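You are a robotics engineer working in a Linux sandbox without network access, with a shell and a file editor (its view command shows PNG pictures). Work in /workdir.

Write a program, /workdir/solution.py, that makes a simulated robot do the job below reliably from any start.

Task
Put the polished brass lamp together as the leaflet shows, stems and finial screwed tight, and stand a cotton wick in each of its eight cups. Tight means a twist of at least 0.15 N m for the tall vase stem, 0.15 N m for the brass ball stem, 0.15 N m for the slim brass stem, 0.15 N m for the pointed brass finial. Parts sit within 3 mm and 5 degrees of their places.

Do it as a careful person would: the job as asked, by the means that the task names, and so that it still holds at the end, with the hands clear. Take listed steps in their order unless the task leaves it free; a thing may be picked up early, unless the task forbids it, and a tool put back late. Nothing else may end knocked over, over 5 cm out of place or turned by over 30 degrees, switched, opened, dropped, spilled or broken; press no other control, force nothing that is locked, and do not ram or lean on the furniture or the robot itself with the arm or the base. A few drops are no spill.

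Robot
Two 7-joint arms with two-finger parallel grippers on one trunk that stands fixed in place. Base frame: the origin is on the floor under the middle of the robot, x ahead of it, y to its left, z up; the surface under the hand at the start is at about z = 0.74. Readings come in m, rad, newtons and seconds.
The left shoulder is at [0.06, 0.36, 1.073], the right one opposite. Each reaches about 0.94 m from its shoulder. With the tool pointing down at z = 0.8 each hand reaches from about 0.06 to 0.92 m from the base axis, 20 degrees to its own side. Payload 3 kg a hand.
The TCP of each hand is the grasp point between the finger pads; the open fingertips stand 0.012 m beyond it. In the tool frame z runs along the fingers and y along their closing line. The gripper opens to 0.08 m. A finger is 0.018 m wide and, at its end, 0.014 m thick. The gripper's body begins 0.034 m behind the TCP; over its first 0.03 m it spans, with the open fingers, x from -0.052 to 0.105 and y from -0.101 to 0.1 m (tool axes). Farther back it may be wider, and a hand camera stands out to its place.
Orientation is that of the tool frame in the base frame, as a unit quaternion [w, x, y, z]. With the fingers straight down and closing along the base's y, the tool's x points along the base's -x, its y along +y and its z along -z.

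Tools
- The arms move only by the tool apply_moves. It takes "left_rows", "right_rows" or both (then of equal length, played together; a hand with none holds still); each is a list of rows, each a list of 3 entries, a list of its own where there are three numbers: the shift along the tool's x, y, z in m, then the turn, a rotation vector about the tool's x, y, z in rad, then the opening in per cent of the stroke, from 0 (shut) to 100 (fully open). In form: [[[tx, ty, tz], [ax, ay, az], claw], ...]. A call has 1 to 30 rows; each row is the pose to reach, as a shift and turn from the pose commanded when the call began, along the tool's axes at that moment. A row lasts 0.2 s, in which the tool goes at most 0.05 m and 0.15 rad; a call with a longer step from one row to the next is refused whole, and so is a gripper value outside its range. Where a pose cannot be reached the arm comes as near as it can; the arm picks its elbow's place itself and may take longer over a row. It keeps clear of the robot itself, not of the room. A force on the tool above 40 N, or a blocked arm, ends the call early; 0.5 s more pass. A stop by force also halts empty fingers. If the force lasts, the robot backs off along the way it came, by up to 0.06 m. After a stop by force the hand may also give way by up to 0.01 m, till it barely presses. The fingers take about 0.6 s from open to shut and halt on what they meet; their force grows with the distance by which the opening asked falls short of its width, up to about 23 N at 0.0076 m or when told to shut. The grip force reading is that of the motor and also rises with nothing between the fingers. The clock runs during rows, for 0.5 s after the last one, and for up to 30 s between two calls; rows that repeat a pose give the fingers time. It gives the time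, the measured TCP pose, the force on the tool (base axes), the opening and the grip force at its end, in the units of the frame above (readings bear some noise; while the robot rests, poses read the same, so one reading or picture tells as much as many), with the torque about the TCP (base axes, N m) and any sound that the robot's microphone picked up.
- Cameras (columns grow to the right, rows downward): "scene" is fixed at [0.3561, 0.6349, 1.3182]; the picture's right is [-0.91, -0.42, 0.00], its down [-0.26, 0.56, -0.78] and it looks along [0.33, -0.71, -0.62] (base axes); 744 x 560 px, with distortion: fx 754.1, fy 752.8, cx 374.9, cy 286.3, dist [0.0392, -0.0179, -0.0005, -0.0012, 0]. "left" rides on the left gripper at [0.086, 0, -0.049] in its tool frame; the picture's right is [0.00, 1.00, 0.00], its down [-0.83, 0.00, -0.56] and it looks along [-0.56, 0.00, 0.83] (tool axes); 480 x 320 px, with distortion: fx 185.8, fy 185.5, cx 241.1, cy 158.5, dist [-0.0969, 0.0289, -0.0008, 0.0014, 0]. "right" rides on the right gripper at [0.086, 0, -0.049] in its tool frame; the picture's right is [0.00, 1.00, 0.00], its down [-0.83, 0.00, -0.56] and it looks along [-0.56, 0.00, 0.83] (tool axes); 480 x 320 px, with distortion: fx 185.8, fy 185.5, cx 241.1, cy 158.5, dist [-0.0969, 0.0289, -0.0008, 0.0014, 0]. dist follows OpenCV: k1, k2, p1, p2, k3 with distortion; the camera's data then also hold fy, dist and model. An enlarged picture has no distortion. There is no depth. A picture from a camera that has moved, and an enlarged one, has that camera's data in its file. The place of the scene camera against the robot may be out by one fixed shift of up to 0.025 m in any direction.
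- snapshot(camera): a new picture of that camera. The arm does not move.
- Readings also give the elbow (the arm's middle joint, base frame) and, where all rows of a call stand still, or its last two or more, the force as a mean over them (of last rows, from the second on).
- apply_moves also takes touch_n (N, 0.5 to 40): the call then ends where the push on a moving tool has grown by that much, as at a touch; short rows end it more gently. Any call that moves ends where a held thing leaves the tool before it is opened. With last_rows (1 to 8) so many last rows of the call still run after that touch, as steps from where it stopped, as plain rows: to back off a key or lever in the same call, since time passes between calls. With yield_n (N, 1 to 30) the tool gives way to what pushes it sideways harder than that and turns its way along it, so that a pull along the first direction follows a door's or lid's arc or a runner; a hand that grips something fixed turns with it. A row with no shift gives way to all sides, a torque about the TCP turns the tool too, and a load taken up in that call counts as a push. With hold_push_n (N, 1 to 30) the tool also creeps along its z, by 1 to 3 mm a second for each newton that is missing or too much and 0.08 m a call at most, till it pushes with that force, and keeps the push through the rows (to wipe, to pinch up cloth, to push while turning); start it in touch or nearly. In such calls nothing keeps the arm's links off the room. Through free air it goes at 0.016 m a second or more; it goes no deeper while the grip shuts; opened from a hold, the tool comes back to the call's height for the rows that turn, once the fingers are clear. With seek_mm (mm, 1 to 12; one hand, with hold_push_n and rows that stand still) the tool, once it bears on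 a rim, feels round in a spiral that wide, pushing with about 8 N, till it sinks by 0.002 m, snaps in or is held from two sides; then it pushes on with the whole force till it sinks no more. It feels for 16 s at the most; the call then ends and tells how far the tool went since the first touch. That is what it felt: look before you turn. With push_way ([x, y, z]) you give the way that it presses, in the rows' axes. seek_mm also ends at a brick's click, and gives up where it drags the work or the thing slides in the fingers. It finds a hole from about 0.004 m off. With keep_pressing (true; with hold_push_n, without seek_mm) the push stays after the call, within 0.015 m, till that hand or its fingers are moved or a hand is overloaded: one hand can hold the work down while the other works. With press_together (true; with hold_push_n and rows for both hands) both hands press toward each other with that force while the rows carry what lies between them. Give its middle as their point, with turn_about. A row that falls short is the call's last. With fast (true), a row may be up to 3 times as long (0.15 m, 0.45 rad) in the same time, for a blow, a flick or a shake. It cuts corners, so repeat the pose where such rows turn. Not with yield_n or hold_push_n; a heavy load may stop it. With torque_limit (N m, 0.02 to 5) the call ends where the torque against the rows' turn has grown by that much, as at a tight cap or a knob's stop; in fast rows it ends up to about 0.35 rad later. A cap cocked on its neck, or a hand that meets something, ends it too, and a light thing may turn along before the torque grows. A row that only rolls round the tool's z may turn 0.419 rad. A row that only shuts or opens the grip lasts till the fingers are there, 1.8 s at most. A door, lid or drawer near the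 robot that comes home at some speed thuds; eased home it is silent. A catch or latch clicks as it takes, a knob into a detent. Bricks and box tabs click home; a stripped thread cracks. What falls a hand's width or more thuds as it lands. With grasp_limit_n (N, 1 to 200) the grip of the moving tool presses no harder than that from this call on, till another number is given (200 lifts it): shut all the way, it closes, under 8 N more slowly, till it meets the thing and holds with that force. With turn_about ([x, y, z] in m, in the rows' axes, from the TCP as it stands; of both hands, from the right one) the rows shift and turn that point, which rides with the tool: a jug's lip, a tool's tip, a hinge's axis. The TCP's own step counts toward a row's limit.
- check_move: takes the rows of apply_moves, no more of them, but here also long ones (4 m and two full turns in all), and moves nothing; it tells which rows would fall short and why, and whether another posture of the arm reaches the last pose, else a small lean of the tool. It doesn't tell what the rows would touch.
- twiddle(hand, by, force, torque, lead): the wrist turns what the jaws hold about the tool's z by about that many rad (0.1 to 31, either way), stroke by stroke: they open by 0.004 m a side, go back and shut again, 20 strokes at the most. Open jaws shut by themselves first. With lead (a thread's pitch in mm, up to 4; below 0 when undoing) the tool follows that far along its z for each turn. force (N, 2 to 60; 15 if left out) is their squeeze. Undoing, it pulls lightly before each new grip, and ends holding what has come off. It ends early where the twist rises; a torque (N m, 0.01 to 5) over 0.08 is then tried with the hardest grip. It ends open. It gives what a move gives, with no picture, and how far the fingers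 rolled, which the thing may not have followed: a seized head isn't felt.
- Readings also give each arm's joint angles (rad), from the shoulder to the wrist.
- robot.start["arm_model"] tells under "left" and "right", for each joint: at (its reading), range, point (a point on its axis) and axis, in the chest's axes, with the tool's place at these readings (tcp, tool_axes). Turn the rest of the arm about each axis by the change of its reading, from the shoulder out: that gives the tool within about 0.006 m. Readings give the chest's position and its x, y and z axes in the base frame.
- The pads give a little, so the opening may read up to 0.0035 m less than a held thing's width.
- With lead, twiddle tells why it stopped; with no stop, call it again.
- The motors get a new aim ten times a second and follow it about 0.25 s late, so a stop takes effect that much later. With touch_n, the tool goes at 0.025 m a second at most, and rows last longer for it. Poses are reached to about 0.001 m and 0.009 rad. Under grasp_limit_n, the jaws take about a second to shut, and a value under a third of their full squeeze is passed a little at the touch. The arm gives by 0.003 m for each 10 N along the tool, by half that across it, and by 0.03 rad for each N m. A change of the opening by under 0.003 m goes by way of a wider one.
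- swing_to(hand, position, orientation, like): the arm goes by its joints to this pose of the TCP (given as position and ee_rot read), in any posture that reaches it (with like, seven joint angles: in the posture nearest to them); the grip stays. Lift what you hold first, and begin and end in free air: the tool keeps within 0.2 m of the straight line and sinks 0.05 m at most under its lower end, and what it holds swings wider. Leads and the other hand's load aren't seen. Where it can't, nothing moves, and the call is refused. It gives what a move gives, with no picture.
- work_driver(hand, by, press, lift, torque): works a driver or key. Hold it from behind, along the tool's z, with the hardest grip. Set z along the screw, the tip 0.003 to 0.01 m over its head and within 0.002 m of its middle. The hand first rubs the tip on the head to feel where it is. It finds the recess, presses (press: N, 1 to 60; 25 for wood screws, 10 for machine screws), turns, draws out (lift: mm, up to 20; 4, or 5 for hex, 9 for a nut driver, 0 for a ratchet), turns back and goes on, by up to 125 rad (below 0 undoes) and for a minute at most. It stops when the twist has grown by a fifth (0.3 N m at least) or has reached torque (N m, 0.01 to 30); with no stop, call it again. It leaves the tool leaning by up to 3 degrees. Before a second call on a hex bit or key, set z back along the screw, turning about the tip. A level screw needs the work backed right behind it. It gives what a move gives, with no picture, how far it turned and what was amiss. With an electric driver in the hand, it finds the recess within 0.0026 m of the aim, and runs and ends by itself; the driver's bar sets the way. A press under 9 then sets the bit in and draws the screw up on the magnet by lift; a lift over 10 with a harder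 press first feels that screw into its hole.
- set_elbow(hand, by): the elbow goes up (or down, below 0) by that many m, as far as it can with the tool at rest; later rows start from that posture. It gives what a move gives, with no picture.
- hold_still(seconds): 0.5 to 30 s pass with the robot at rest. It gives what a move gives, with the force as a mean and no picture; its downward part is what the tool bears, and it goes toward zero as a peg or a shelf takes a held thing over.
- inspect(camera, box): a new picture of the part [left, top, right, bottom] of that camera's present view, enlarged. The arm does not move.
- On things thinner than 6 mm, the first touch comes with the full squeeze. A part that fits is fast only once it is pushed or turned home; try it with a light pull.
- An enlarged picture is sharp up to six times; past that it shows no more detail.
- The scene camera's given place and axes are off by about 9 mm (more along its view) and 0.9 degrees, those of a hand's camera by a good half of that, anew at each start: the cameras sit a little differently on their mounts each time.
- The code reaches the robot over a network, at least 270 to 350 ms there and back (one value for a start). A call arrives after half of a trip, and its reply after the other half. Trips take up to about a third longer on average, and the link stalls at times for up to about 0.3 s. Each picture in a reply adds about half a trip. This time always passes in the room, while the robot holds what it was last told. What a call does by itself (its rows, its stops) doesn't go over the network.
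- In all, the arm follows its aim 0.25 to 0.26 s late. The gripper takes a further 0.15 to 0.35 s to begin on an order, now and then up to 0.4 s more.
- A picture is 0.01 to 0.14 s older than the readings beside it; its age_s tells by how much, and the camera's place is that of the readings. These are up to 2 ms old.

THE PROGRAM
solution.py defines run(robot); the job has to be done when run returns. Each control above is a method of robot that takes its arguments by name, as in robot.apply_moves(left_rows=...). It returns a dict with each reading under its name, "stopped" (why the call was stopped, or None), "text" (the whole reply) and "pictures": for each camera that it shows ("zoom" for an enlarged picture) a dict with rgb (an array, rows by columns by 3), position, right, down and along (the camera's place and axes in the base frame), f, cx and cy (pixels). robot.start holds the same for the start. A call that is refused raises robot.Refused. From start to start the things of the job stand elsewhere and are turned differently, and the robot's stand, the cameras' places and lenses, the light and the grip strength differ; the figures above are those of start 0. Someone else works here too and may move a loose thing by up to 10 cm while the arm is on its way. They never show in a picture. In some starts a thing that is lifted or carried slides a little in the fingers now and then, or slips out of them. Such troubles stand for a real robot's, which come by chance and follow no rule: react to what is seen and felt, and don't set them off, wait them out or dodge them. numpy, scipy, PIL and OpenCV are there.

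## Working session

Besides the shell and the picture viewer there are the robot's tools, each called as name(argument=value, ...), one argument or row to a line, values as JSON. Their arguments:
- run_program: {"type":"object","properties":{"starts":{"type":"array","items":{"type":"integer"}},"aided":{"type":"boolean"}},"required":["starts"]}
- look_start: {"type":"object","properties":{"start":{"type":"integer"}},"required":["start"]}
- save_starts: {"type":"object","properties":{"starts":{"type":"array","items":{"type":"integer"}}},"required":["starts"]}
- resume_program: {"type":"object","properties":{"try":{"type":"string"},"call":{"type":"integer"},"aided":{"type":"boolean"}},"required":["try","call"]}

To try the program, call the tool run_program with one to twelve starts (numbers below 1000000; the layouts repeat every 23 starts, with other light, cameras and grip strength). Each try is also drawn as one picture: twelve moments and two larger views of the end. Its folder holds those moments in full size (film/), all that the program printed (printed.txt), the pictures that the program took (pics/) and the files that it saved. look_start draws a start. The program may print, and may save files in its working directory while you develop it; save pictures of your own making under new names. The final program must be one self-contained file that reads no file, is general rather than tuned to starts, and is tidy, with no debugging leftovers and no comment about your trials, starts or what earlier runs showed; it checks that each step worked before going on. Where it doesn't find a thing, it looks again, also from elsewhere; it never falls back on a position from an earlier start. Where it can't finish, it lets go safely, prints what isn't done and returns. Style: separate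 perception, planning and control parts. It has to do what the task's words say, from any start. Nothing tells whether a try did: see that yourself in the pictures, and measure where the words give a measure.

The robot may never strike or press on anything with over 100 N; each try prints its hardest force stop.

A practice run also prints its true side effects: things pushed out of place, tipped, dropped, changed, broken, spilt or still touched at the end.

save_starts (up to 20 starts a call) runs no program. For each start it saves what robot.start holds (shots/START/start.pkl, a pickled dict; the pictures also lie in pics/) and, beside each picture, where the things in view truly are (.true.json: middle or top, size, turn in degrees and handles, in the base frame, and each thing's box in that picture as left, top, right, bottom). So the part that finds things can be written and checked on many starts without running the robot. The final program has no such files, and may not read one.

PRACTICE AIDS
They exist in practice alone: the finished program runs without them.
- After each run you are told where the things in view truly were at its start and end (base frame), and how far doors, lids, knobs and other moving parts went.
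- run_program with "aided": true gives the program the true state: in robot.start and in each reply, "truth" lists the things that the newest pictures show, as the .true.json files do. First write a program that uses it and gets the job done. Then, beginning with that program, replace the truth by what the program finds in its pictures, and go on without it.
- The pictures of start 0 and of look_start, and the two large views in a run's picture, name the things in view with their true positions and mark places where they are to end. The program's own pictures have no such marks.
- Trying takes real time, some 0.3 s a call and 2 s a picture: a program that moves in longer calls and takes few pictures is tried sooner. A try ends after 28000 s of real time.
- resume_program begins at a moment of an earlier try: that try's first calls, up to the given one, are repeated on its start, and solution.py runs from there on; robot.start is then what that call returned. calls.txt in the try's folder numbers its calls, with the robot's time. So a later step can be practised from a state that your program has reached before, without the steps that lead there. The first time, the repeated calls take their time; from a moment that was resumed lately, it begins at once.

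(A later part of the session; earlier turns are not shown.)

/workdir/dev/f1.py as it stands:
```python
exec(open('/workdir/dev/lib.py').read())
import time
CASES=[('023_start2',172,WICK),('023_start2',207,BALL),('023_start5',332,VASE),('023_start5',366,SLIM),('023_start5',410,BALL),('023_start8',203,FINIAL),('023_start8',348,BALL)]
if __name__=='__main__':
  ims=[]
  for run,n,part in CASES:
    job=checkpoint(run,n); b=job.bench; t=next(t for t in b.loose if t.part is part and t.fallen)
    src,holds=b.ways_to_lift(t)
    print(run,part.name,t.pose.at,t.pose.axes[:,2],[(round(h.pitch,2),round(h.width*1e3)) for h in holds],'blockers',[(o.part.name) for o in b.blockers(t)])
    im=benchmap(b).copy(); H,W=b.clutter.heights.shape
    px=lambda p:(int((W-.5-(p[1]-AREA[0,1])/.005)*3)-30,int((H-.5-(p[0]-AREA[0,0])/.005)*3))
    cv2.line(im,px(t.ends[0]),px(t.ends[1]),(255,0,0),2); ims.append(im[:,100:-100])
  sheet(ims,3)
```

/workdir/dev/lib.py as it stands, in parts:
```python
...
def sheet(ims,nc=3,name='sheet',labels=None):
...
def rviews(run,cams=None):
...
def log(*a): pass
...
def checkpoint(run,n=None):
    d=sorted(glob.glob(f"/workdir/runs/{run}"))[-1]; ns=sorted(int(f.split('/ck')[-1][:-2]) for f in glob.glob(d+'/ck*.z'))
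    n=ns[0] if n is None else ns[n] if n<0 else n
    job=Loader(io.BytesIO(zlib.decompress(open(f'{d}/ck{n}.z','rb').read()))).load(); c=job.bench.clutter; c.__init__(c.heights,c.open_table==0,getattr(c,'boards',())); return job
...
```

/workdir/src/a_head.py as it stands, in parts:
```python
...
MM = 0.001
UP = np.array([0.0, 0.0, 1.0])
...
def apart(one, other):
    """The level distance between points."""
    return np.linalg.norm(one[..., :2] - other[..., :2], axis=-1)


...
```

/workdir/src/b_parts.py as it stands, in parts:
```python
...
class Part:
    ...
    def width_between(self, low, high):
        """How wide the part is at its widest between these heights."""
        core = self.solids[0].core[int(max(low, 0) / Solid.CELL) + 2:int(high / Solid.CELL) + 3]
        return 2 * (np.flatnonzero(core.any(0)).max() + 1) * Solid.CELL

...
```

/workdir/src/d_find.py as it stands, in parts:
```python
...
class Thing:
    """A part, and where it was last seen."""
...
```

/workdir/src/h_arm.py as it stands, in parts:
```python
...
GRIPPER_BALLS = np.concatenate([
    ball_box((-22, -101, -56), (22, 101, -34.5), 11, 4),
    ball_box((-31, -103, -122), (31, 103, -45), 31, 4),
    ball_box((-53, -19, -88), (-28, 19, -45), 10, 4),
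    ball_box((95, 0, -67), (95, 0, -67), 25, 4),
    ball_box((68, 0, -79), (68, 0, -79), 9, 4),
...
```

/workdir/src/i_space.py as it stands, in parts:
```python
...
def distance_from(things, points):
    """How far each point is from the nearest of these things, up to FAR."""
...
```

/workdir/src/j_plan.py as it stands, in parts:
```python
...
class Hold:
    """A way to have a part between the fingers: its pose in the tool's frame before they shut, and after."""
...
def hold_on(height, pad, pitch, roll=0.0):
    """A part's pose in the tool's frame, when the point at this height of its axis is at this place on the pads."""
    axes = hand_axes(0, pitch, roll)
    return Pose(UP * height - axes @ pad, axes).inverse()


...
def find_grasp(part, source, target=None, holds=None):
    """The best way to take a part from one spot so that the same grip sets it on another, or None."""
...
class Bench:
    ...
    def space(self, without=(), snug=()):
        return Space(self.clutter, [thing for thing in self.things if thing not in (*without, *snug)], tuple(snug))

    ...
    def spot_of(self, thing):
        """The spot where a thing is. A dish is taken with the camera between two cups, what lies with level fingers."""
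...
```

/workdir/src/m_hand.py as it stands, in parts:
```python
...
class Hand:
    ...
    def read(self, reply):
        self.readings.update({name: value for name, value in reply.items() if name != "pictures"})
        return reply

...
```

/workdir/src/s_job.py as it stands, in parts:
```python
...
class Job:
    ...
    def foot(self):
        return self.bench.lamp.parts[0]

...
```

```bash
cd /workdir && cat > dev/f2.py <<'E'
exec(open('/workdir/dev/f1.py').read().split("if __name__")[0])
for run,n,part in CASES:
    job=checkpoint(run,n); b=job.bench; t=next(t for t in b.loose if t.part is part and t.fallen)
    print(run,part.name,t.pose.at,t.pose.axes[:,2],'dest',job.destination, 'foot',job.foot.pose.at)
    print('   near',[(o.part.name,int(1000*(apart(o.middle,t.middle)))) for o in b.things if o is not t and apart(o.middle,t.middle)<.13])
    for give in (0,0.008,.016):
      for roll in (0,.35,-.35):
        src=b.spot_of(t); src.space.give=give; src.yaws=src.yaws+roll
        out=[]
        for h in np.arange(0.008,part.height-0.004,0.007):
            w=part.width_between(h-7*MM,h+7*MM)
            ok=[]
            for p in (1.0,1.25,1.57,1.9,2.15):
              for s in (1,-1):
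                pose=hold_on(h,UP*6*MM,s*p)
                if (distance_from([Thing(part, pose)], GRIPPER_BALLS[:, :3]) - GRIPPER_BALLS[:, 3]).min() < 6 * MM: continue
                g=find_grasp(part,src,holds=[Hold(pose,pose,w-0.004,s*p,0)])
                if g: ok.append(p)
            if ok: out.append(f"{h*1e3:.0f}(w{w*1e3:.0f}):"+','.join(map(str,sorted(set(ok)))))
        if out: print('   give',give,'roll',roll,' '.join(out))
E
time python dev/f2.py
```

```text
023_start2 cotton wick [ 0.6131 -0.2675  0.7497] [ 0.77   -0.6379 -0.0132] dest None foot [ 0.824  -0.0469  0.74  ]
   near [('flat ring', 126), ('tall vase stem', 96), ('ball stem', 82), ('cotton wick', 38), ('cotton wick', 124), ('cotton wick', 102)]
   give 0 roll 0 8(w19):1.9,2.15 15(w19):1.9,2.15 22(w15):1.9,2.15 29(w7):2.15
   give 0.008 roll 0 8(w19):1.9,2.15 15(w19):1.9,2.15 22(w15):1.9,2.15 29(w7):2.15
   give 0.016 roll 0 8(w19):1.9,2.15 15(w19):1.9,2.15 22(w15):1.9,2.15 29(w7):2.15
023_start2 ball stem [0.7536 0.0152 0.7682] [-0.0742 -0.9438 -0.3222] dest None foot [ 0.824  -0.0469  0.74  ]
   near [('cotton wick', 112), ('lamp foot', 77)]
   give 0 roll 0 8(w42):1.9,2.15
   give 0 roll 0.35 8(w42):1.57,1.9,2.15 15(w43):1.57,1.9,2.15 22(w43):1.57,1.9,2.15
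   give 0.008 roll 0 8(w42):1.9,2.15
   give 0.008 roll 0.35 8(w42):1.57,1.9,2.15 15(w43):1.57,1.9,2.15 22(w43):1.57,1.9,2.15
   give 0.016 roll 0 8(w42):1.9,2.15
   give 0.016 roll 0.35 8(w42):1.57,1.9,2.15 15(w43):1.57,1.9,2.15 22(w43):1.57,1.9,2.15
023_start5 tall vase stem [ 0.6609 -0.3396  0.7609] [-0.9352 -0.3419 -0.0916] dest None foot [0.5938 0.0211 0.74  ]
   near [('cotton wick', 126)]
   give 0 roll 0 8(w32):1.9,2.15 15(w36):2.15 22(w37):2.15
   give 0 roll 0.35 8(w32):1.57,1.9,2.15 15(w36):1.57,1.9,2.15 22(w37):1.57,1.9 78(w10):1.57
   give 0 roll -0.35 8(w32):2.15 15(w36):2.15
   give 0.008 roll 0 8(w32):1.9,2.15 15(w36):1.9,2.15 22(w37):2.15 29(w37):2.15
   give 0.008 roll 0.35 8(w32):1.25,1.57,1.9,2.15 15(w36):1.57,1.9,2.15 22(w37):1.57,1.9 29(w37):1.57 78(w10):1.57
   give 0.008 roll -0.35 8(w32):1.9,2.15 15(w36):2.15
   give 0.016 roll 0 8(w32):1.57,1.9,2.15 15(w36):1.9,2.15 22(w37):1.9,2.15 29(w37):1.9,2.15 36(w35):2.15 64(w32):1.25 71(w32):1.25 78(w10):1.25,1.57 85(w10):1.25,1.57
   give 0.016 roll 0.35 8(w32):1.25,1.57,1.9,2.15 15(w36):1.57,1.9,2.15 22(w37):1.57,1.9 29(w37):1.57 78(w10):1.57
   give 0.016 roll -0.35 8(w32):1.9,2.15 15(w36):1.9,2.15
023_start5 slim stem [0.7876 0.3046 0.7537] [-0.6909 -0.7229  0.0106] dest None foot [0.5938 0.0211 0.74  ]
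   near [('five-cup dish', 99)]
   give 0 roll 0 8(w26):1.0,1.25,1.57,1.9 15(w24):1.0,1.25,1.57,1.9 22(w26):1.0,1.25,1.57,1.9 29(w27):1.9
   give 0.008 roll 0 8(w26):1.0,1.25,1.57,1.9 15(w24):1.0,1.25,1.57,1.9 22(w26):1.0,1.25,1.57,1.9 29(w27):1.9
   give 0.016 roll 0 8(w26):1.0,1.25,1.57,1.9 15(w24):1.0,1.25,1.57,1.9 22(w26):1.0,1.25,1.57,1.9 29(w27):1.9
023_start5 ball stem [ 0.5074 -0.1446  0.7684] [-0.0371  0.943  -0.3308] dest None foot [0.5938 0.0211 0.74  ]
   near [('flat ring', 124), ('cotton wick', 45), ('cotton wick', 118), ('cotton wick', 81), ('cotton wick', 72), ('cotton wick', 103)]
   give 0 roll 0 8(w42):1.0,1.25,1.57,1.9,2.15 15(w43):1.25,1.57,1.9,2.15 22(w43):1.57,1.9,2.15 29(w43):1.9,2.15 50(w8):1.25,1.57,1.9 57(w8):1.25,1.57,1.9 64(w8):1.9
   give 0 roll 0.35 8(w42):1.57 15(w43):1.57 22(w43):1.57,1.9 29(w43):1.9
   give 0 roll -0.35 8(w42):1.57,1.9,2.15 15(w43):1.9,2.15 22(w43):1.9,2.15 29(w43):1.9
   give 0.008 roll 0 8(w42):1.0,1.25,1.57,1.9,2.15 15(w43):1.25,1.57,1.9,2.15 22(w43):1.57,1.9,2.15 29(w43):1.9,2.15 50(w8):1.25,1.57,1.9 57(w8):1.25,1.57,1.9 64(w8):1.9
   give 0.008 roll 0.35 8(w42):1.57 15(w43):1.57 22(w43):1.57,1.9 29(w43):1.9
   give 0.008 roll -0.35 8(w42):1.57,1.9,2.15 15(w43):1.9,2.15 22(w43):1.9,2.15 29(w43):1.9
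   give 0.016 roll 0 8(w42):1.0,1.25,1.57,1.9,2.15 15(w43):1.25,1.57,1.9,2.15 22(w43):1.57,1.9,2.15 29(w43):1.9,2.15 50(w8):1.25,1.57,1.9 57(w8):1.25,1.57,1.9 64(w8):1.9
   give 0.016 roll 0.35 8(w42):1.57 15(w43):1.57 22(w43):1.57,1.9 29(w43):1.9
   give 0.016 roll -0.35 8(w42):1.57,1.9,2.15 15(w43):1.9,2.15 22(w43):1.9,2.15 29(w43):1.9
023_start8 finial [0.6111 0.0788 0.7586] [ 0.5821 -0.7987 -0.1526] dest None foot [ 0.6439 -0.0423  0.74  ]
   near [('cotton wick', 124), ('lamp foot', 96)]
   give 0 roll 0 8(w27):1.25,1.57,1.9,2.15 15(w30):1.25,1.57,1.9,2.15 22(w30):1.25,1.57,1.9,2.15 29(w30):1.57,1.9,2.15 36(w29):1.57,1.9,2.15 43(w24):1.57,1.9,2.15
   give 0 roll 0.35 8(w27):1.25,1.57,1.9,2.15
   give 0 roll -0.35 8(w27):1.25,1.57,1.9,2.15
   give 0.008 roll 0 8(w27):1.25,1.57,1.9,2.15 15(w30):1.25,1.57,1.9,2.15 22(w30):1.25,1.57,1.9,2.15 29(w30):1.57,1.9,2.15 36(w29):1.57,1.9,2.15 43(w24):1.57,1.9,2.15
   give 0.008 roll 0.35 8(w27):1.25,1.57,1.9,2.15
   give 0.008 roll -0.35 8(w27):1.25,1.57,1.9,2.15
   give 0.016 roll 0 8(w27):1.25,1.57,1.9,2.15 15(w30):1.25,1.57,1.9,2.15 22(w30):1.25,1.57,1.9,2.15 29(w30):1.57,1.9,2.15 36(w29):1.57,1.9,2.15 43(w24):1.57,1.9,2.15
   give 0.016 roll 0.35 8(w27):1.25,1.57,1.9,2.15
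   give 0.016 roll -0.35 8(w27):1.25,1.57,1.9,2.15
023_start8 ball stem [ 0.507  -0.3918  0.7699] [ 0.1569 -0.9023 -0.4015] dest None foot [ 0.6439 -0.0423  0.74  ]
   near []
   give 0 roll 0.35 8(w42):2.15
   give 0.008 roll 0 8(w42):2.15 15(w43):2.15 22(w43):2.15 29(w43):2.15
   give 0.008 roll 0.35 8(w42):2.15 15(w43):2.15 22(w43):2.15
   give 0.008 roll -0.35 8(w42):1.9,2.15 15(w43):2.15 22(w43):2.15 29(w43):2.15
   give 0.016 roll 0 8(w42):1.9,2.15 15(w43):1.9,2.15 22(w43):2.15 29(w43):2.15 36(w39):2.15
   give 0.016 roll 0.35 8(w42):1.9,2.15 15(w43):2.15 22(w43):2.15 29(w43):2.15
   give 0.016 roll -0.35 8(w42):1.9,2.15 15(w43):1.9,2.15 22(w43):2.15 29(w43):2.15
real	1m5.582s
user	1m4.654s
sys	0m0.:00s
```

View /workdir/tmp/sheet.png

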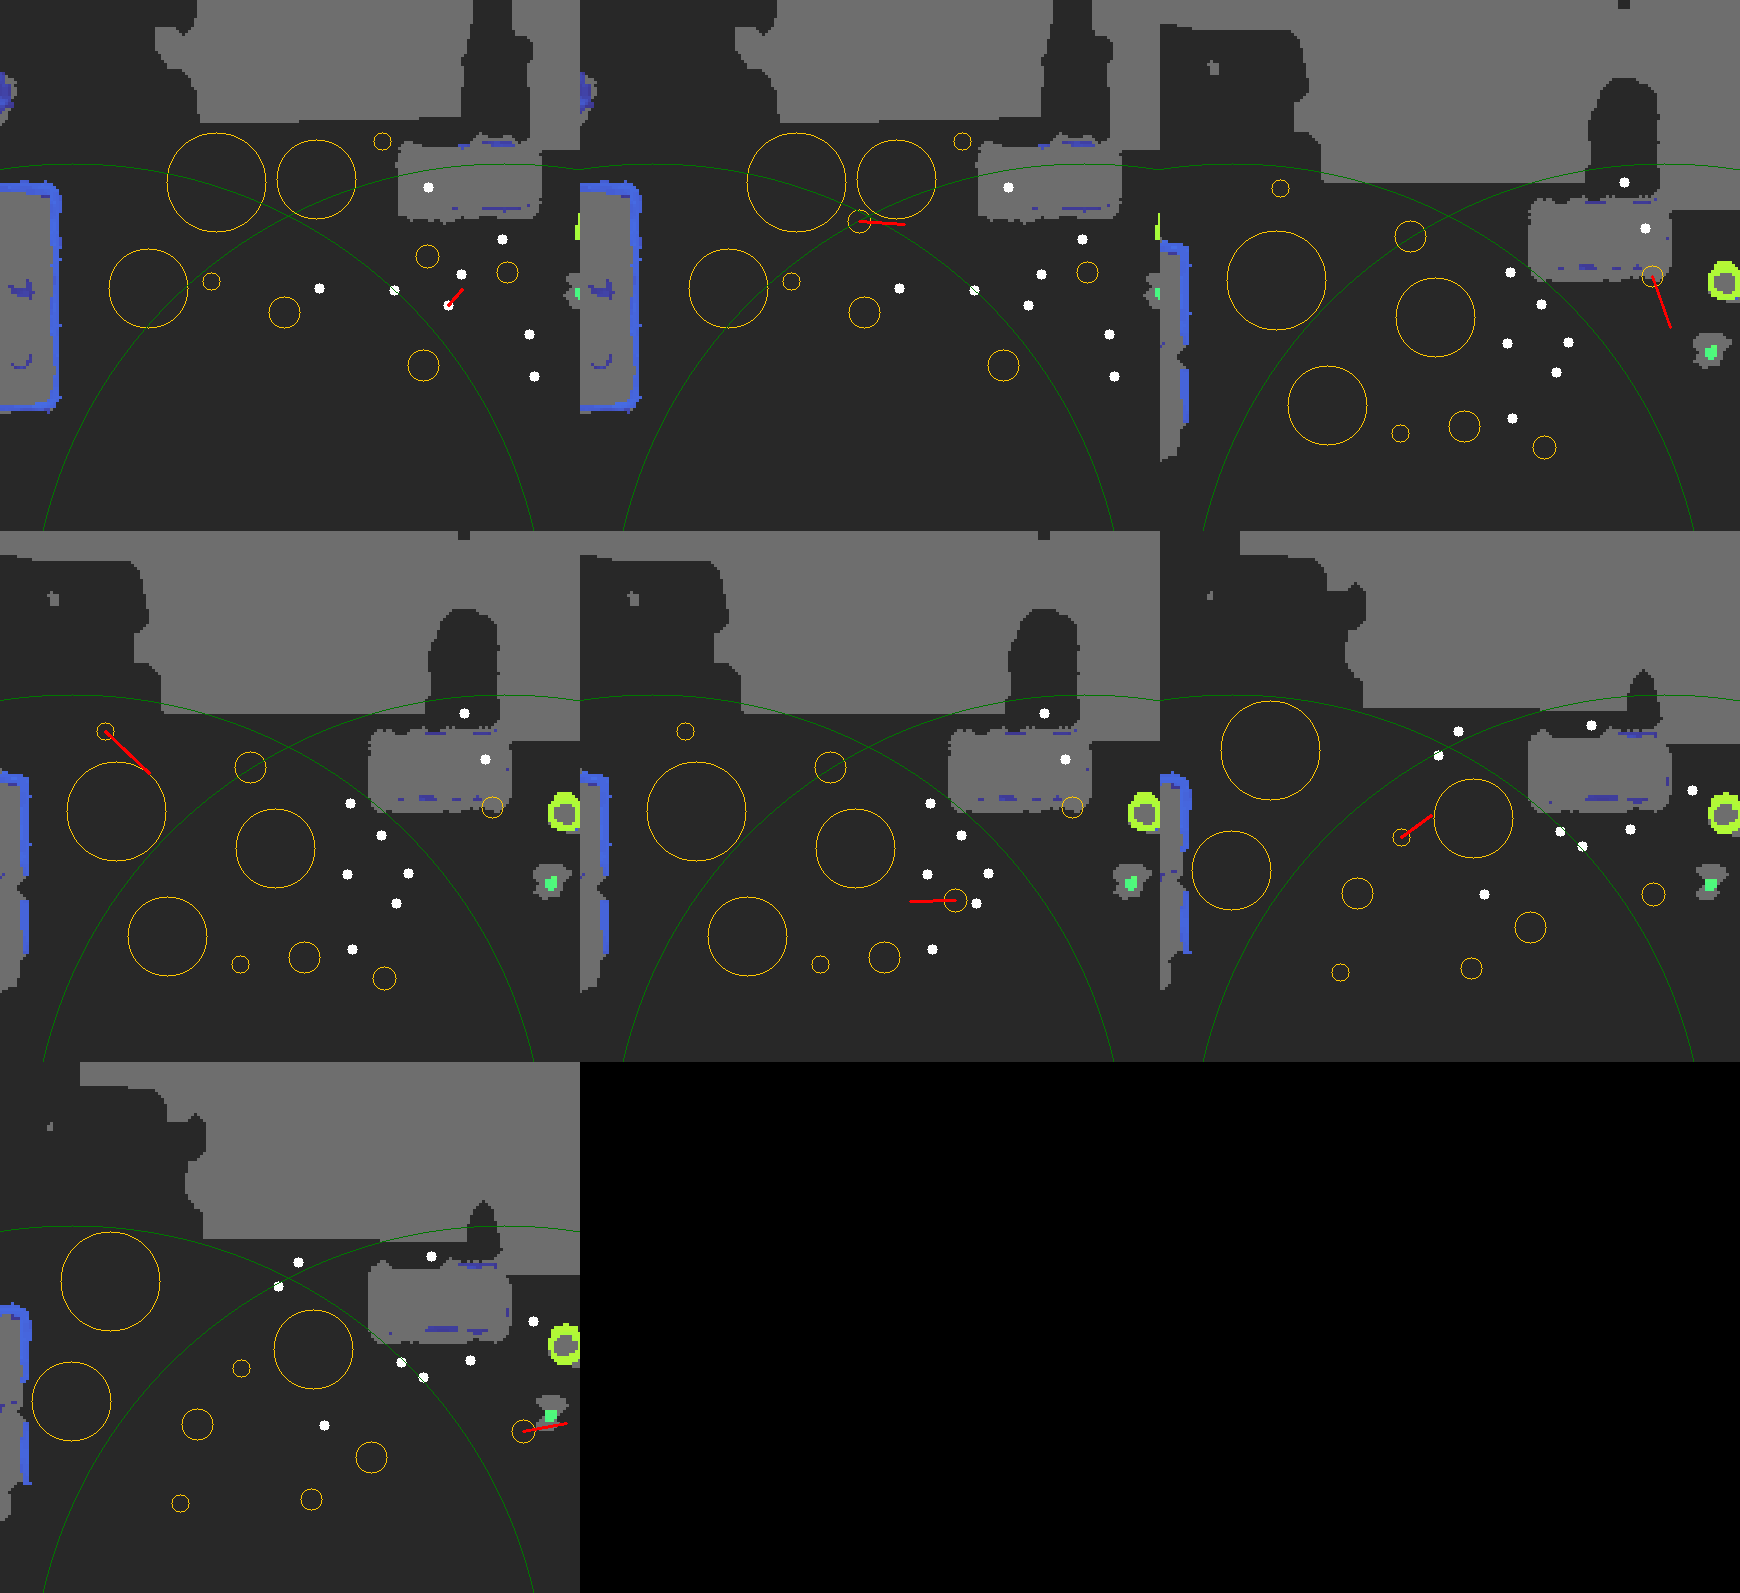

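```bash
cd /workdir && for s in 2 5 8; do echo == $s; grep -E "^(DROP|AFTER|HOPELESS|> (SHIFT|hold|held|gripped|TROUBLE))" runs/023_start$s/log.txt | cut -c1-210; done | head -120
```

```text
== 2
> gripped slim_stem[666.8 118.1 740. ] P[666.8 118.4 740. ][ 0.  0. -0.] 0.8721
> held slim_stem[666.9 118.4 740.3] P[ 1.6  0.4 67.4][ 0.   0.2 20.1]
DROP slim stem [0.66255288 0.12459944 0.74      ]
> TROUBLE Lost the slim stem 2 dev drop
AFTER slim stem calls 4 missing [] fallen [] truth []
> gripped cotton_wick[ 597.3 -255.6  740. ] P[ 597.1 -255.6  740. ][ 0.  0. -0.] 0.8722
> held cotton_wick[ 596.9 -255.5  739.8] P[-0.1 -0.1 20.2][ 0.  -0.   0.4]
DROP cotton wick [ 0.59720438 -0.25695969  0.74      ]
> TROUBLE Lost the cotton wick 4 dev drop
AFTER cotton wick calls 24 missing [] fallen ['cotton wick'] truth [('cotton wick', [0.626, -0.278, 0.749], 90)]
> gripped ball_stem[ 693.2 -231.4  740. ] P[ 693.2 -231.3  740. ][0. 0. 0.] 0.8889
> held ball_stem[ 693.3 -231.5  739.9] P[ 0.1 -0.1 47.7][  0.1  -0.2 -10.3]
DROP ball stem [ 0.69284294 -0.22775706  0.74      ]
> TROUBLE Lost the ball stem 0 dev drop
AFTER ball stem calls 24 missing [] fallen ['cotton wick', 'ball stem'] truth [('cotton wick', [0.626, -0.278, 0.749], 90), ('brass ball stem', [0.751, -0.022, 0.756], 108)]
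> gripped tall_vase_stem[ 667. -366.  740.] P[ 667.1 -365.9  740. ][0. 0. 0.] 0.6282
> held tall_vase_stem[ 666.9 -365.9  739.9] P[-0.3 -0.3 62.3][ -0.    0.1 -10. ]
DROP tall vase stem [ 0.66036177 -0.36243447  0.74      ]
> TROUBLE Lost the tall vase stem 1 dev drop
> SHIFT tall_vase_stem[ 595.2 -332.8  759.5] right -1.25 0.0355 2.088 [ 560. -290.  740.]
> gripped tall_vase_stem[ 595.  -332.3  759.5] P[ 595.7 -333.5  759.5][107.1 -26.5 115.6] 0.8966
> held tall_vase_stem[ 596.5 -333.1  759.5] P[-34.2  -0.6  18.7][-107.5    0.9  144.1]
> hold tall_vase_stem[ 560.4 -289.1  851. ] P[ 560.2 -289.1  847.4][   4.4    3.7 -100. ] 0.3887 0.3185 0.003675 P[-37.6  -0.4  20. ][-107.5    0.9  144.1]
AFTER tall vase stem calls 39 missing [] fallen ['cotton wick', 'ball stem'] truth [('cotton wick', [0.626, -0.278, 0.749], 90), ('brass ball stem', [0.751, -0.022, 0.756], 108)]
== 5
> gripped cotton_wick[ 566.2 -243.2  740. ] P[ 566.5 -243.4  740. ][ 0.  0. -0.] 0.8526
> held cotton_wick[ 566.5 -244.   740. ] P[-0.5 -0.7 19.8][  0.1  -0.  -10. ]
DROP cotton wick [ 0.56692154 -0.24448621  0.74      ]
> TROUBLE Lost the cotton wick 4 dev drop
> SHIFT cotton_wick[ 582.4 -249.5  749.6] right -1.25 0.0075 2.73 [ 580. -250.  740.]
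> TROUBLE Lost the cotton wick is not where it was
> SHIFT cotton_wick[ 535.8 -178.6  749.6] right -1.25 0.019 3.376 [ 550. -200.  740.]
> gripped cotton_wick[ 536.1 -178.1  749.9] P[ 537.7 -177.9  749.9][-0.9 89.3  0.9] 0.8742
> held cotton_wick[ 536.6 -177.1  750.5] P[-10.9  -0.7  11.2][-104.     0.4  146.6]
> hold cotton_wick[ 551.3 -199.7  852.1] P[ 551.3 -199.7  851.8][-23.2  10.4 128.2] 0.8359 0.8406 0.0002233 P[-11.   -0.7  11.4][-104.     0.4  146.6]
AFTER cotton wick calls 69 missing [] fallen [] truth []
> gripped finial[444.1  79.6 740. ] P[443.5  79.6 740. ][0. 0. 0.] 0.8923
> held finial[443.5  79.6 739.8] P[ 0.8 -0.8 33.2][-0.1  0.1 40.1]
DROP finial [0.44356664 0.08013844 0.74      ]
> TROUBLE Lost the finial 3 dev drop
> SHIFT finial[342.6  29.7 753.1] right -1.1 0.0305 1.759 [400.  80. 740.]
> gripped finial[342.5  29.6 752.9] P[342.5  28.9 752.9][ 68.7  61.1 -77.1] 0.9178
> held finial[343.1  29.4 753.1] P[-22.   -0.8  19.7][-92.6   0.6 154.3]
> hold finial[400.3  80.7 849.6] P[400.3  80.7 849. ][  -0.3    0.2 -160. ] 1 0.9825 0.0005216 P[-22.4  -0.8  19.9][-92.6   0.6 154.3]
AFTER finial calls 46 missing [] fallen [] truth []
> gripped tall_vase_stem[756.6 -25.  740. ] P[756.8 -24.8 740. ][0. 0. 0.] 0.5737
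> held tall_vase_stem[757.  -25.1 740.1] P[ 0.5 -0.5 62.2][  0.1   0.3 -30. ]
DROP tall vase stem [ 0.75511261 -0.02786216  0.74      ]
> TROUBLE Lost the tall vase stem 1 dev drop
> SHIFT tall_vase_stem[ 752.7 -143.   760.7] right -1.1 0.0355 2.207 [ 610. -220.  740.]
> gripped tall_vase_stem[ 752.3 -143.2  760.6] P[ 752.6 -143.3  760.6][-117.9  -10.5 -126.3] 0.8669
> held tall_vase_stem[ 753.1 -144.2  760.7] P[-32.   -1.1  24.5][-92.5   0.5 153.7]
> hold tall_vase_stem[ 610.3 -219.8  850.6] P[ 610.1 -219.7  841.7][  -0.2   -0.  -120.3] 0.2249 0.1828 0.008921 P[-39.9  -1.   28.7][-92.5   0.5 153.7]
> TROUBLE Lost the tall vase stem is not where it was
AFTER tall vase stem calls 66 missing [] fallen ['tall vase stem'] truth [('tall vase stem', [0.618, -0.354, 0.757], 94)]
> gripped slim_stem[806.9 280.  740. ] P[806.7 279.4 740. ][0. 0. 0.] 0.6923
> held slim_stem[806.4 279.3 739.9] P[-0.2 -0.7 68.3][ 0.  -0.   9.7]
DROP slim stem [0.80371503 0.28716606 0.74      ]
> TROUBLE Lost the slim stem 2 dev drop
AFTER slim stem calls 22 missing [] fallen ['tall vase stem', 'slim stem'] truth [('tall vase stem', [0.618, -0.354, 0.757], 94), ('slim brass stem', [0.752, 0.268, 0.755], 88)]
> gripped ball_stem[ 375.  -159.2  740. ] P[ 374.2 -159.5  740. ][0. 0. 0.] 0.8824
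> held ball_stem[ 374.2 -159.5  740.2] P[ 0.3 -0.9 46.9][-0.4  0.1 59.8]
DROP ball stem [ 0.37605849 -0.15764329  0.74      ]
> TROUBLE Lost the ball stem 0 dev drop
AFTER ball stem calls 33 missing [] fallen ['tall vase stem', 'slim stem', 'ball stem'] truth [('cotton wick', [0.413, -0.072, 0.75], 90), ('tall vase stem', [0.618, -0.354, 0.757], 94), ('brass ball stem', [0.
== 8
> gripped finial[566.6  66.4 740. ] P[565.4  65.6 740. ][ 0.  0. -0.] 0.8769
> held finial[565.6  64.9 740. ] P[ 0.3 -0.5 32.2][-0.  -0.1 29.9]
DROP finial [0.56614905 0.06547091 0.74      ]
> TROUBLE Lost the finial 3 dev drop
> SHIFT finial[610.9  80.3 753.3] right -1.4 0.0305 3.188 [590. 170. 740.]
> TROUBLE Shifted the finial is off the place that was planned for
AFTER finial calls 31 missing [] fallen ['finial'] truth []
> gripped ball_stem[ 518.1 -342.3  740. ] P[ 518.2 -341.9  740. ][ 0.  0. -0.] 0.9354
> held ball_stem[ 518.1 -341.1  740. ] P[ 0.4  0.5 48. ][-0.1  0.2 39.8]
DROP ball stem [ 0.51730909 -0.34387477  0.74      ]
> TROUBLE Lost the ball stem 0 dev drop
AFTER ball stem calls 134 missing [] fallen ['finial', 'ball stem'] truth [('brass ball stem', [0.511, -0.427, 0.77], 64)]
> gripped tall_vase_stem[392.3 -38.3 740. ] P[392.3 -38.5 740. ][0. 0. 0.] 0.6192
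> held tall_vase_stem[392.6 -39.  740. ] P[-1.2  0.  62.8][ 0.1 -0.  50.2]
DROP tall vase stem [ 0.39297483 -0.04534348  0.74      ]
> TROUBLE Lost the tall vase stem 1 dev drop
> SHIFT tall_vase_stem[337.7 -74.5 758.5] left 0.8 0.0355 1.935 [400. -70. 740.]
> gripped tall_vase_stem[338.  -74.  760.1] P[339.1 -74.1 760.1][117.8 -10.2 125.4] 0.8085
> held tall_vase_stem[340.2 -74.2 760.1] P[27.7 -0.8 33.9][-0.9 48.5 -0.3]
> TROUBLE Lost the tall vase stem has slipped out of the fingers
> SHIFT tall_vase_stem[ 435.2 -246.7  761.1] right -1.25 0.0355 1.454 [ 440. -250.  740.]
> gripped tall_vase_stem[ 435.2 -247.6  760.7] P[ 433.1 -246.4  760.7][ 72.5 -61.5  79.4] 0.6552
> held tall_vase_stem[ 433.5 -246.2  760.4] P[-34.5   0.9  20. ][ 103.6   -0.1 -146.1]
> hold tall_vase_stem[ 440.9 -249.4  848. ] P[ 441.  -249.4  834.1][   0.1    0.2 -160. ] 0.296 0.1441 0.01385 P[-47.6   0.9  24.6][ 103.6   -0.1 -146.1]
AFTER tall vase stem calls 101 missing [] fallen ['finial', 'ball stem'] truth [('brass ball stem', [0.511, -0.427, 0.77], 64)]
> gripped slim_stem[386.9 179.7 740. ] P[386.6 179.1 740. ][0. 0. 0.] 0.8269
> held slim_stem[386.8 178.2 739.9] P[-1.7 -0.3 67.1][-0.  -0.2 30. ]
DROP slim stem [0.38177962 0.18063153 0.74      ]
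> TROUBLE Lost the slim stem 2 dev drop
> SHIFT slim_stem[379.3 181.6 752.9] left -1.25 0.027 1.754 [390. 180. 740.]
> gripped slim_stem[380.2 182.2 752.1] P[378.9 181.8 752.1][ 17.1  87.6 -17.5] 0.5127
> held slim_stem[378.9 181.4 751.9] P[-35.3   0.9  19.4][ 105.7    1.4 -144.9]
> hold slim_stem[390.2 179.2 849.8] P[390.2 179.3 849.5][ -0.3   0.  150.1] 0.5 0.4874 0.0002923 P[-35.5   1.   19.5][ 105.7    1.4 -144.9]
AFTER slim stem calls 55 missing [] fallen ['finial', 'ball stem'] truth [('brass ball stem', [0.511, -0.427, 0.77], 64)]
> gripped cotton_wick[516.  -59.3 740. ] P[515.8 -59.3 740. ][ 0.  0. -0.] 0.9448
> held cotton_wick[516.  -59.6 740.1] P[ 0.3 -0.4 20.3][-0.1 -0.2 40.4]
DROP cotton wick [ 0.51259918 -0.05821769  0.74      ]
> TROUBLE Lost the cotton wick 4 dev drop
> SHIFT cotton_wick[499.7 -48.6 749.5] left -1.1 0.0075 2.523 [420. -50. 740.]
> gripped cotton_wick[499.5 -48.1 748.5] P[500.7 -49.3 748.5][-102.7  -38.3 -104.3] 0.2621
> held cotton_wick[499.9 -49.2 748.6] P[-23.8   0.2  21.1][  95.2    0.9 -152.7]
> hold cotton_wick[420.6 -48.9 849.1] P[420.6 -48.9 849.1][ -0.2   0.3 150.1] 0 0.0 0 P[-23.8   0.2  21.1][  95.2    0.9 -152.7]
AFTER cotton wick calls 49 missing [] fallen ['finial', 'ball stem'] truth [('brass ball stem', [0.511, -0.427, 0.77], 64)]
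```

```bash
cd /workdir && cat > dev/f3.py <<'E'
exec(open('/workdir/dev/lib.py').read())
import re
ims=[];labs=[]
for s in (2,5,8):
    run=f'023_start{s}'; L=open(f'runs/{run}/log.txt').read().split('\n'); V,cams=rviews(run); V={v.n:v for v in V}
    for i,l in enumerate(L):
        if l.startswith(('> hold tall','> hold slim')):
            n=int(re.match(r'#(\d+)',L[i-1]).group(1)); v=V[n]
            print(run,n,l[:60],[(t['centre'],t['tilt']) for t in v.truth or [] if ('vase' if 'vase' in l else 'slim') in t['name']])
            print('\n'.join(x[:170] for x in L[i+1:i+9]))
            ims.append(v.rgb); labs.append(f'{run} {n}')
sheet(ims,2,labels=labs)
E
python dev/f3.py
```

```text
023_start2 251 > hold tall_vase_stem[ 560.4 -289.1  851. ] P[ 560.2 -289.1  [([0.56, -0.293, 0.896], 5)]
#252 604s apply r n8 [0.56, -0.2854, 0.825] F [0.4, -0.5, -3.8] w 0.0351 40.1  
#253 607s apply r n10 [0.5598, -0.2847, 0.7868] F [-0.2, 0.0, -3.4] w 0.0351 39.6 {'touch_n': 4} 
#254 610s apply r n10 [0.5607, -0.2856, 0.78] F [0.3, 1.1, -3.4] w 0.0351 39.9 {'touch_n': 3.5} ['stopped in row 8 (right hand): the force on the tool changed by as much 
#255 611s apply r n1 [0.5608, -0.2855, 0.7803] F [-1.2, -0.6, 0.2] w 0.0498 0.0  
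#256 614s apply r n12 [0.5605, -0.2858, 0.8892] F [0.3, 0.4, 0.8] w 0.0498 0.0  
#257 inspect
> sight tall_vase_stem[ 560. -290.  740.] P[ 559.2 -289.4  740. ][  -0.    -0.  -100.1] 0.9831
AFTER tall vase stem calls 39 missing [] fallen ['cotton wick', 'ball stem'] truth [('cotton wick', [0.626, -0.278, 0.749], 90), ('brass ball stem', [0.751, -0.022, 0.756
023_start5 302 > hold tall_vase_stem[ 610.3 -219.8  850.6] P[ 610.1 -219.7  [([0.605, -0.227, 0.894], 26)]
#303 696s apply r n8 [0.6129, -0.2135, 0.8248] F [0.4, -0.2, -4.4] w 0.0356 27.0  
#304 699s apply r n10 [0.6126, -0.2137, 0.787] F [-0.6, 0.5, -3.0] w 0.0356 27.7 {'touch_n': 4} 
#305 701s apply r n11 [0.6118, -0.2138, 0.7839] F [-0.1, -0.5, -2.3] w 0.0356 27.5 {'touch_n': 3.5} ['stopped in row 5 (right hand): the force on the tool changed by as m
#306 703s apply r n1 [0.612, -0.2137, 0.7841] F [0.4, -1.0, 0.0] w 0.0495 0.0  
#307 706s apply r n12 [0.6125, -0.2138, 0.8895] F [-0.2, -0.2, -0.4] w 0.0495 0.0  
#308 inspect
> sight tall_vase_stem[ 610. -220.  740.] P[ 609.9 -220.2  740. ][  -0.    -0.  -119.7] 0
> TROUBLE Lost the tall vase stem is not where it was
023_start8 455 > hold tall_vase_stem[ 440.9 -249.4  848. ] P[ 441.  -249.4  [([0.435, -0.253, 0.891], 19)]
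#456 1068s apply r n8 [0.4474, -0.2491, 0.8252] F [0.0, -0.1, -2.9] w 0.034 24.2  
#457 1071s apply r n10 [0.4463, -0.2482, 0.7851] F [0.2, 0.9, -3.1] w 0.034 24.5 {'touch_n': 4} 
#458 1072s apply r n10 [0.4462, -0.2481, 0.7844] F [-0.6, -0.7, -2.7] w 0.034 24.5 {'touch_n': 3.5} ['stopped in row 3 (right hand): the force on the tool changed by as m
#459 1074s apply r n1 [0.4463, -0.2481, 0.7843] F [0.2, -0.7, 0.4] w 0.0489 0.0  
#460 1077s apply r n11 [0.4471, -0.2471, 0.8893] F [0.0, -0.4, 0.8] w 0.0489 0.0  
#461 inspect
> sight tall_vase_stem[ 440. -250.  740.] P[ 449.  -246.6  740. ][  -0.   -0. -160.] 0.9612
AFTER tall vase stem calls 101 missing [] fallen ['finial', 'ball stem'] truth [('brass ball stem', [0.511, -0.427, 0.77], 64)]
023_start8 524 > hold slim_stem[390.2 179.2 849.8] P[390.2 179.3 849.5][ -0 [([0.391, 0.179, 0.902], 1)]
#525 1234s apply l n8 [0.3967, 0.1768, 0.8243] F [-0.9, 0.1, -2.3] w 0.0267 28.1  
#526 1236s apply l n10 [0.3973, 0.1765, 0.786] F [-0.4, -0.7, -1.9] w 0.0267 28.0 {'touch_n': 4} 
#527 1239s apply l n10 [0.396, 0.1756, 0.7781] F [0.3, 0.1, -0.4] w 0.0267 27.7 {'touch_n': 3.5} ['stopped in row 9 (left hand): the force on the tool changed by as much 
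#528 1241s apply l n1 [0.396, 0.1756, 0.7781] F [-0.4, 0.4, 0.2] w 0.0409 0.0  
#529 1244s apply l n12 [0.3972, 0.1763, 0.8898] F [0.2, -0.6, -1.2] w 0.0409 0.0  
#530 inspect
> sight slim_stem[390. 180. 740.] P[390.2 178.3 740. ][  0.    0.  150.1] 0.9912
AFTER slim stem calls 55 missing [] fallen ['finial', 'ball stem'] truth [('brass ball stem', [0.511, -0.427, 0.77], 64)]
```

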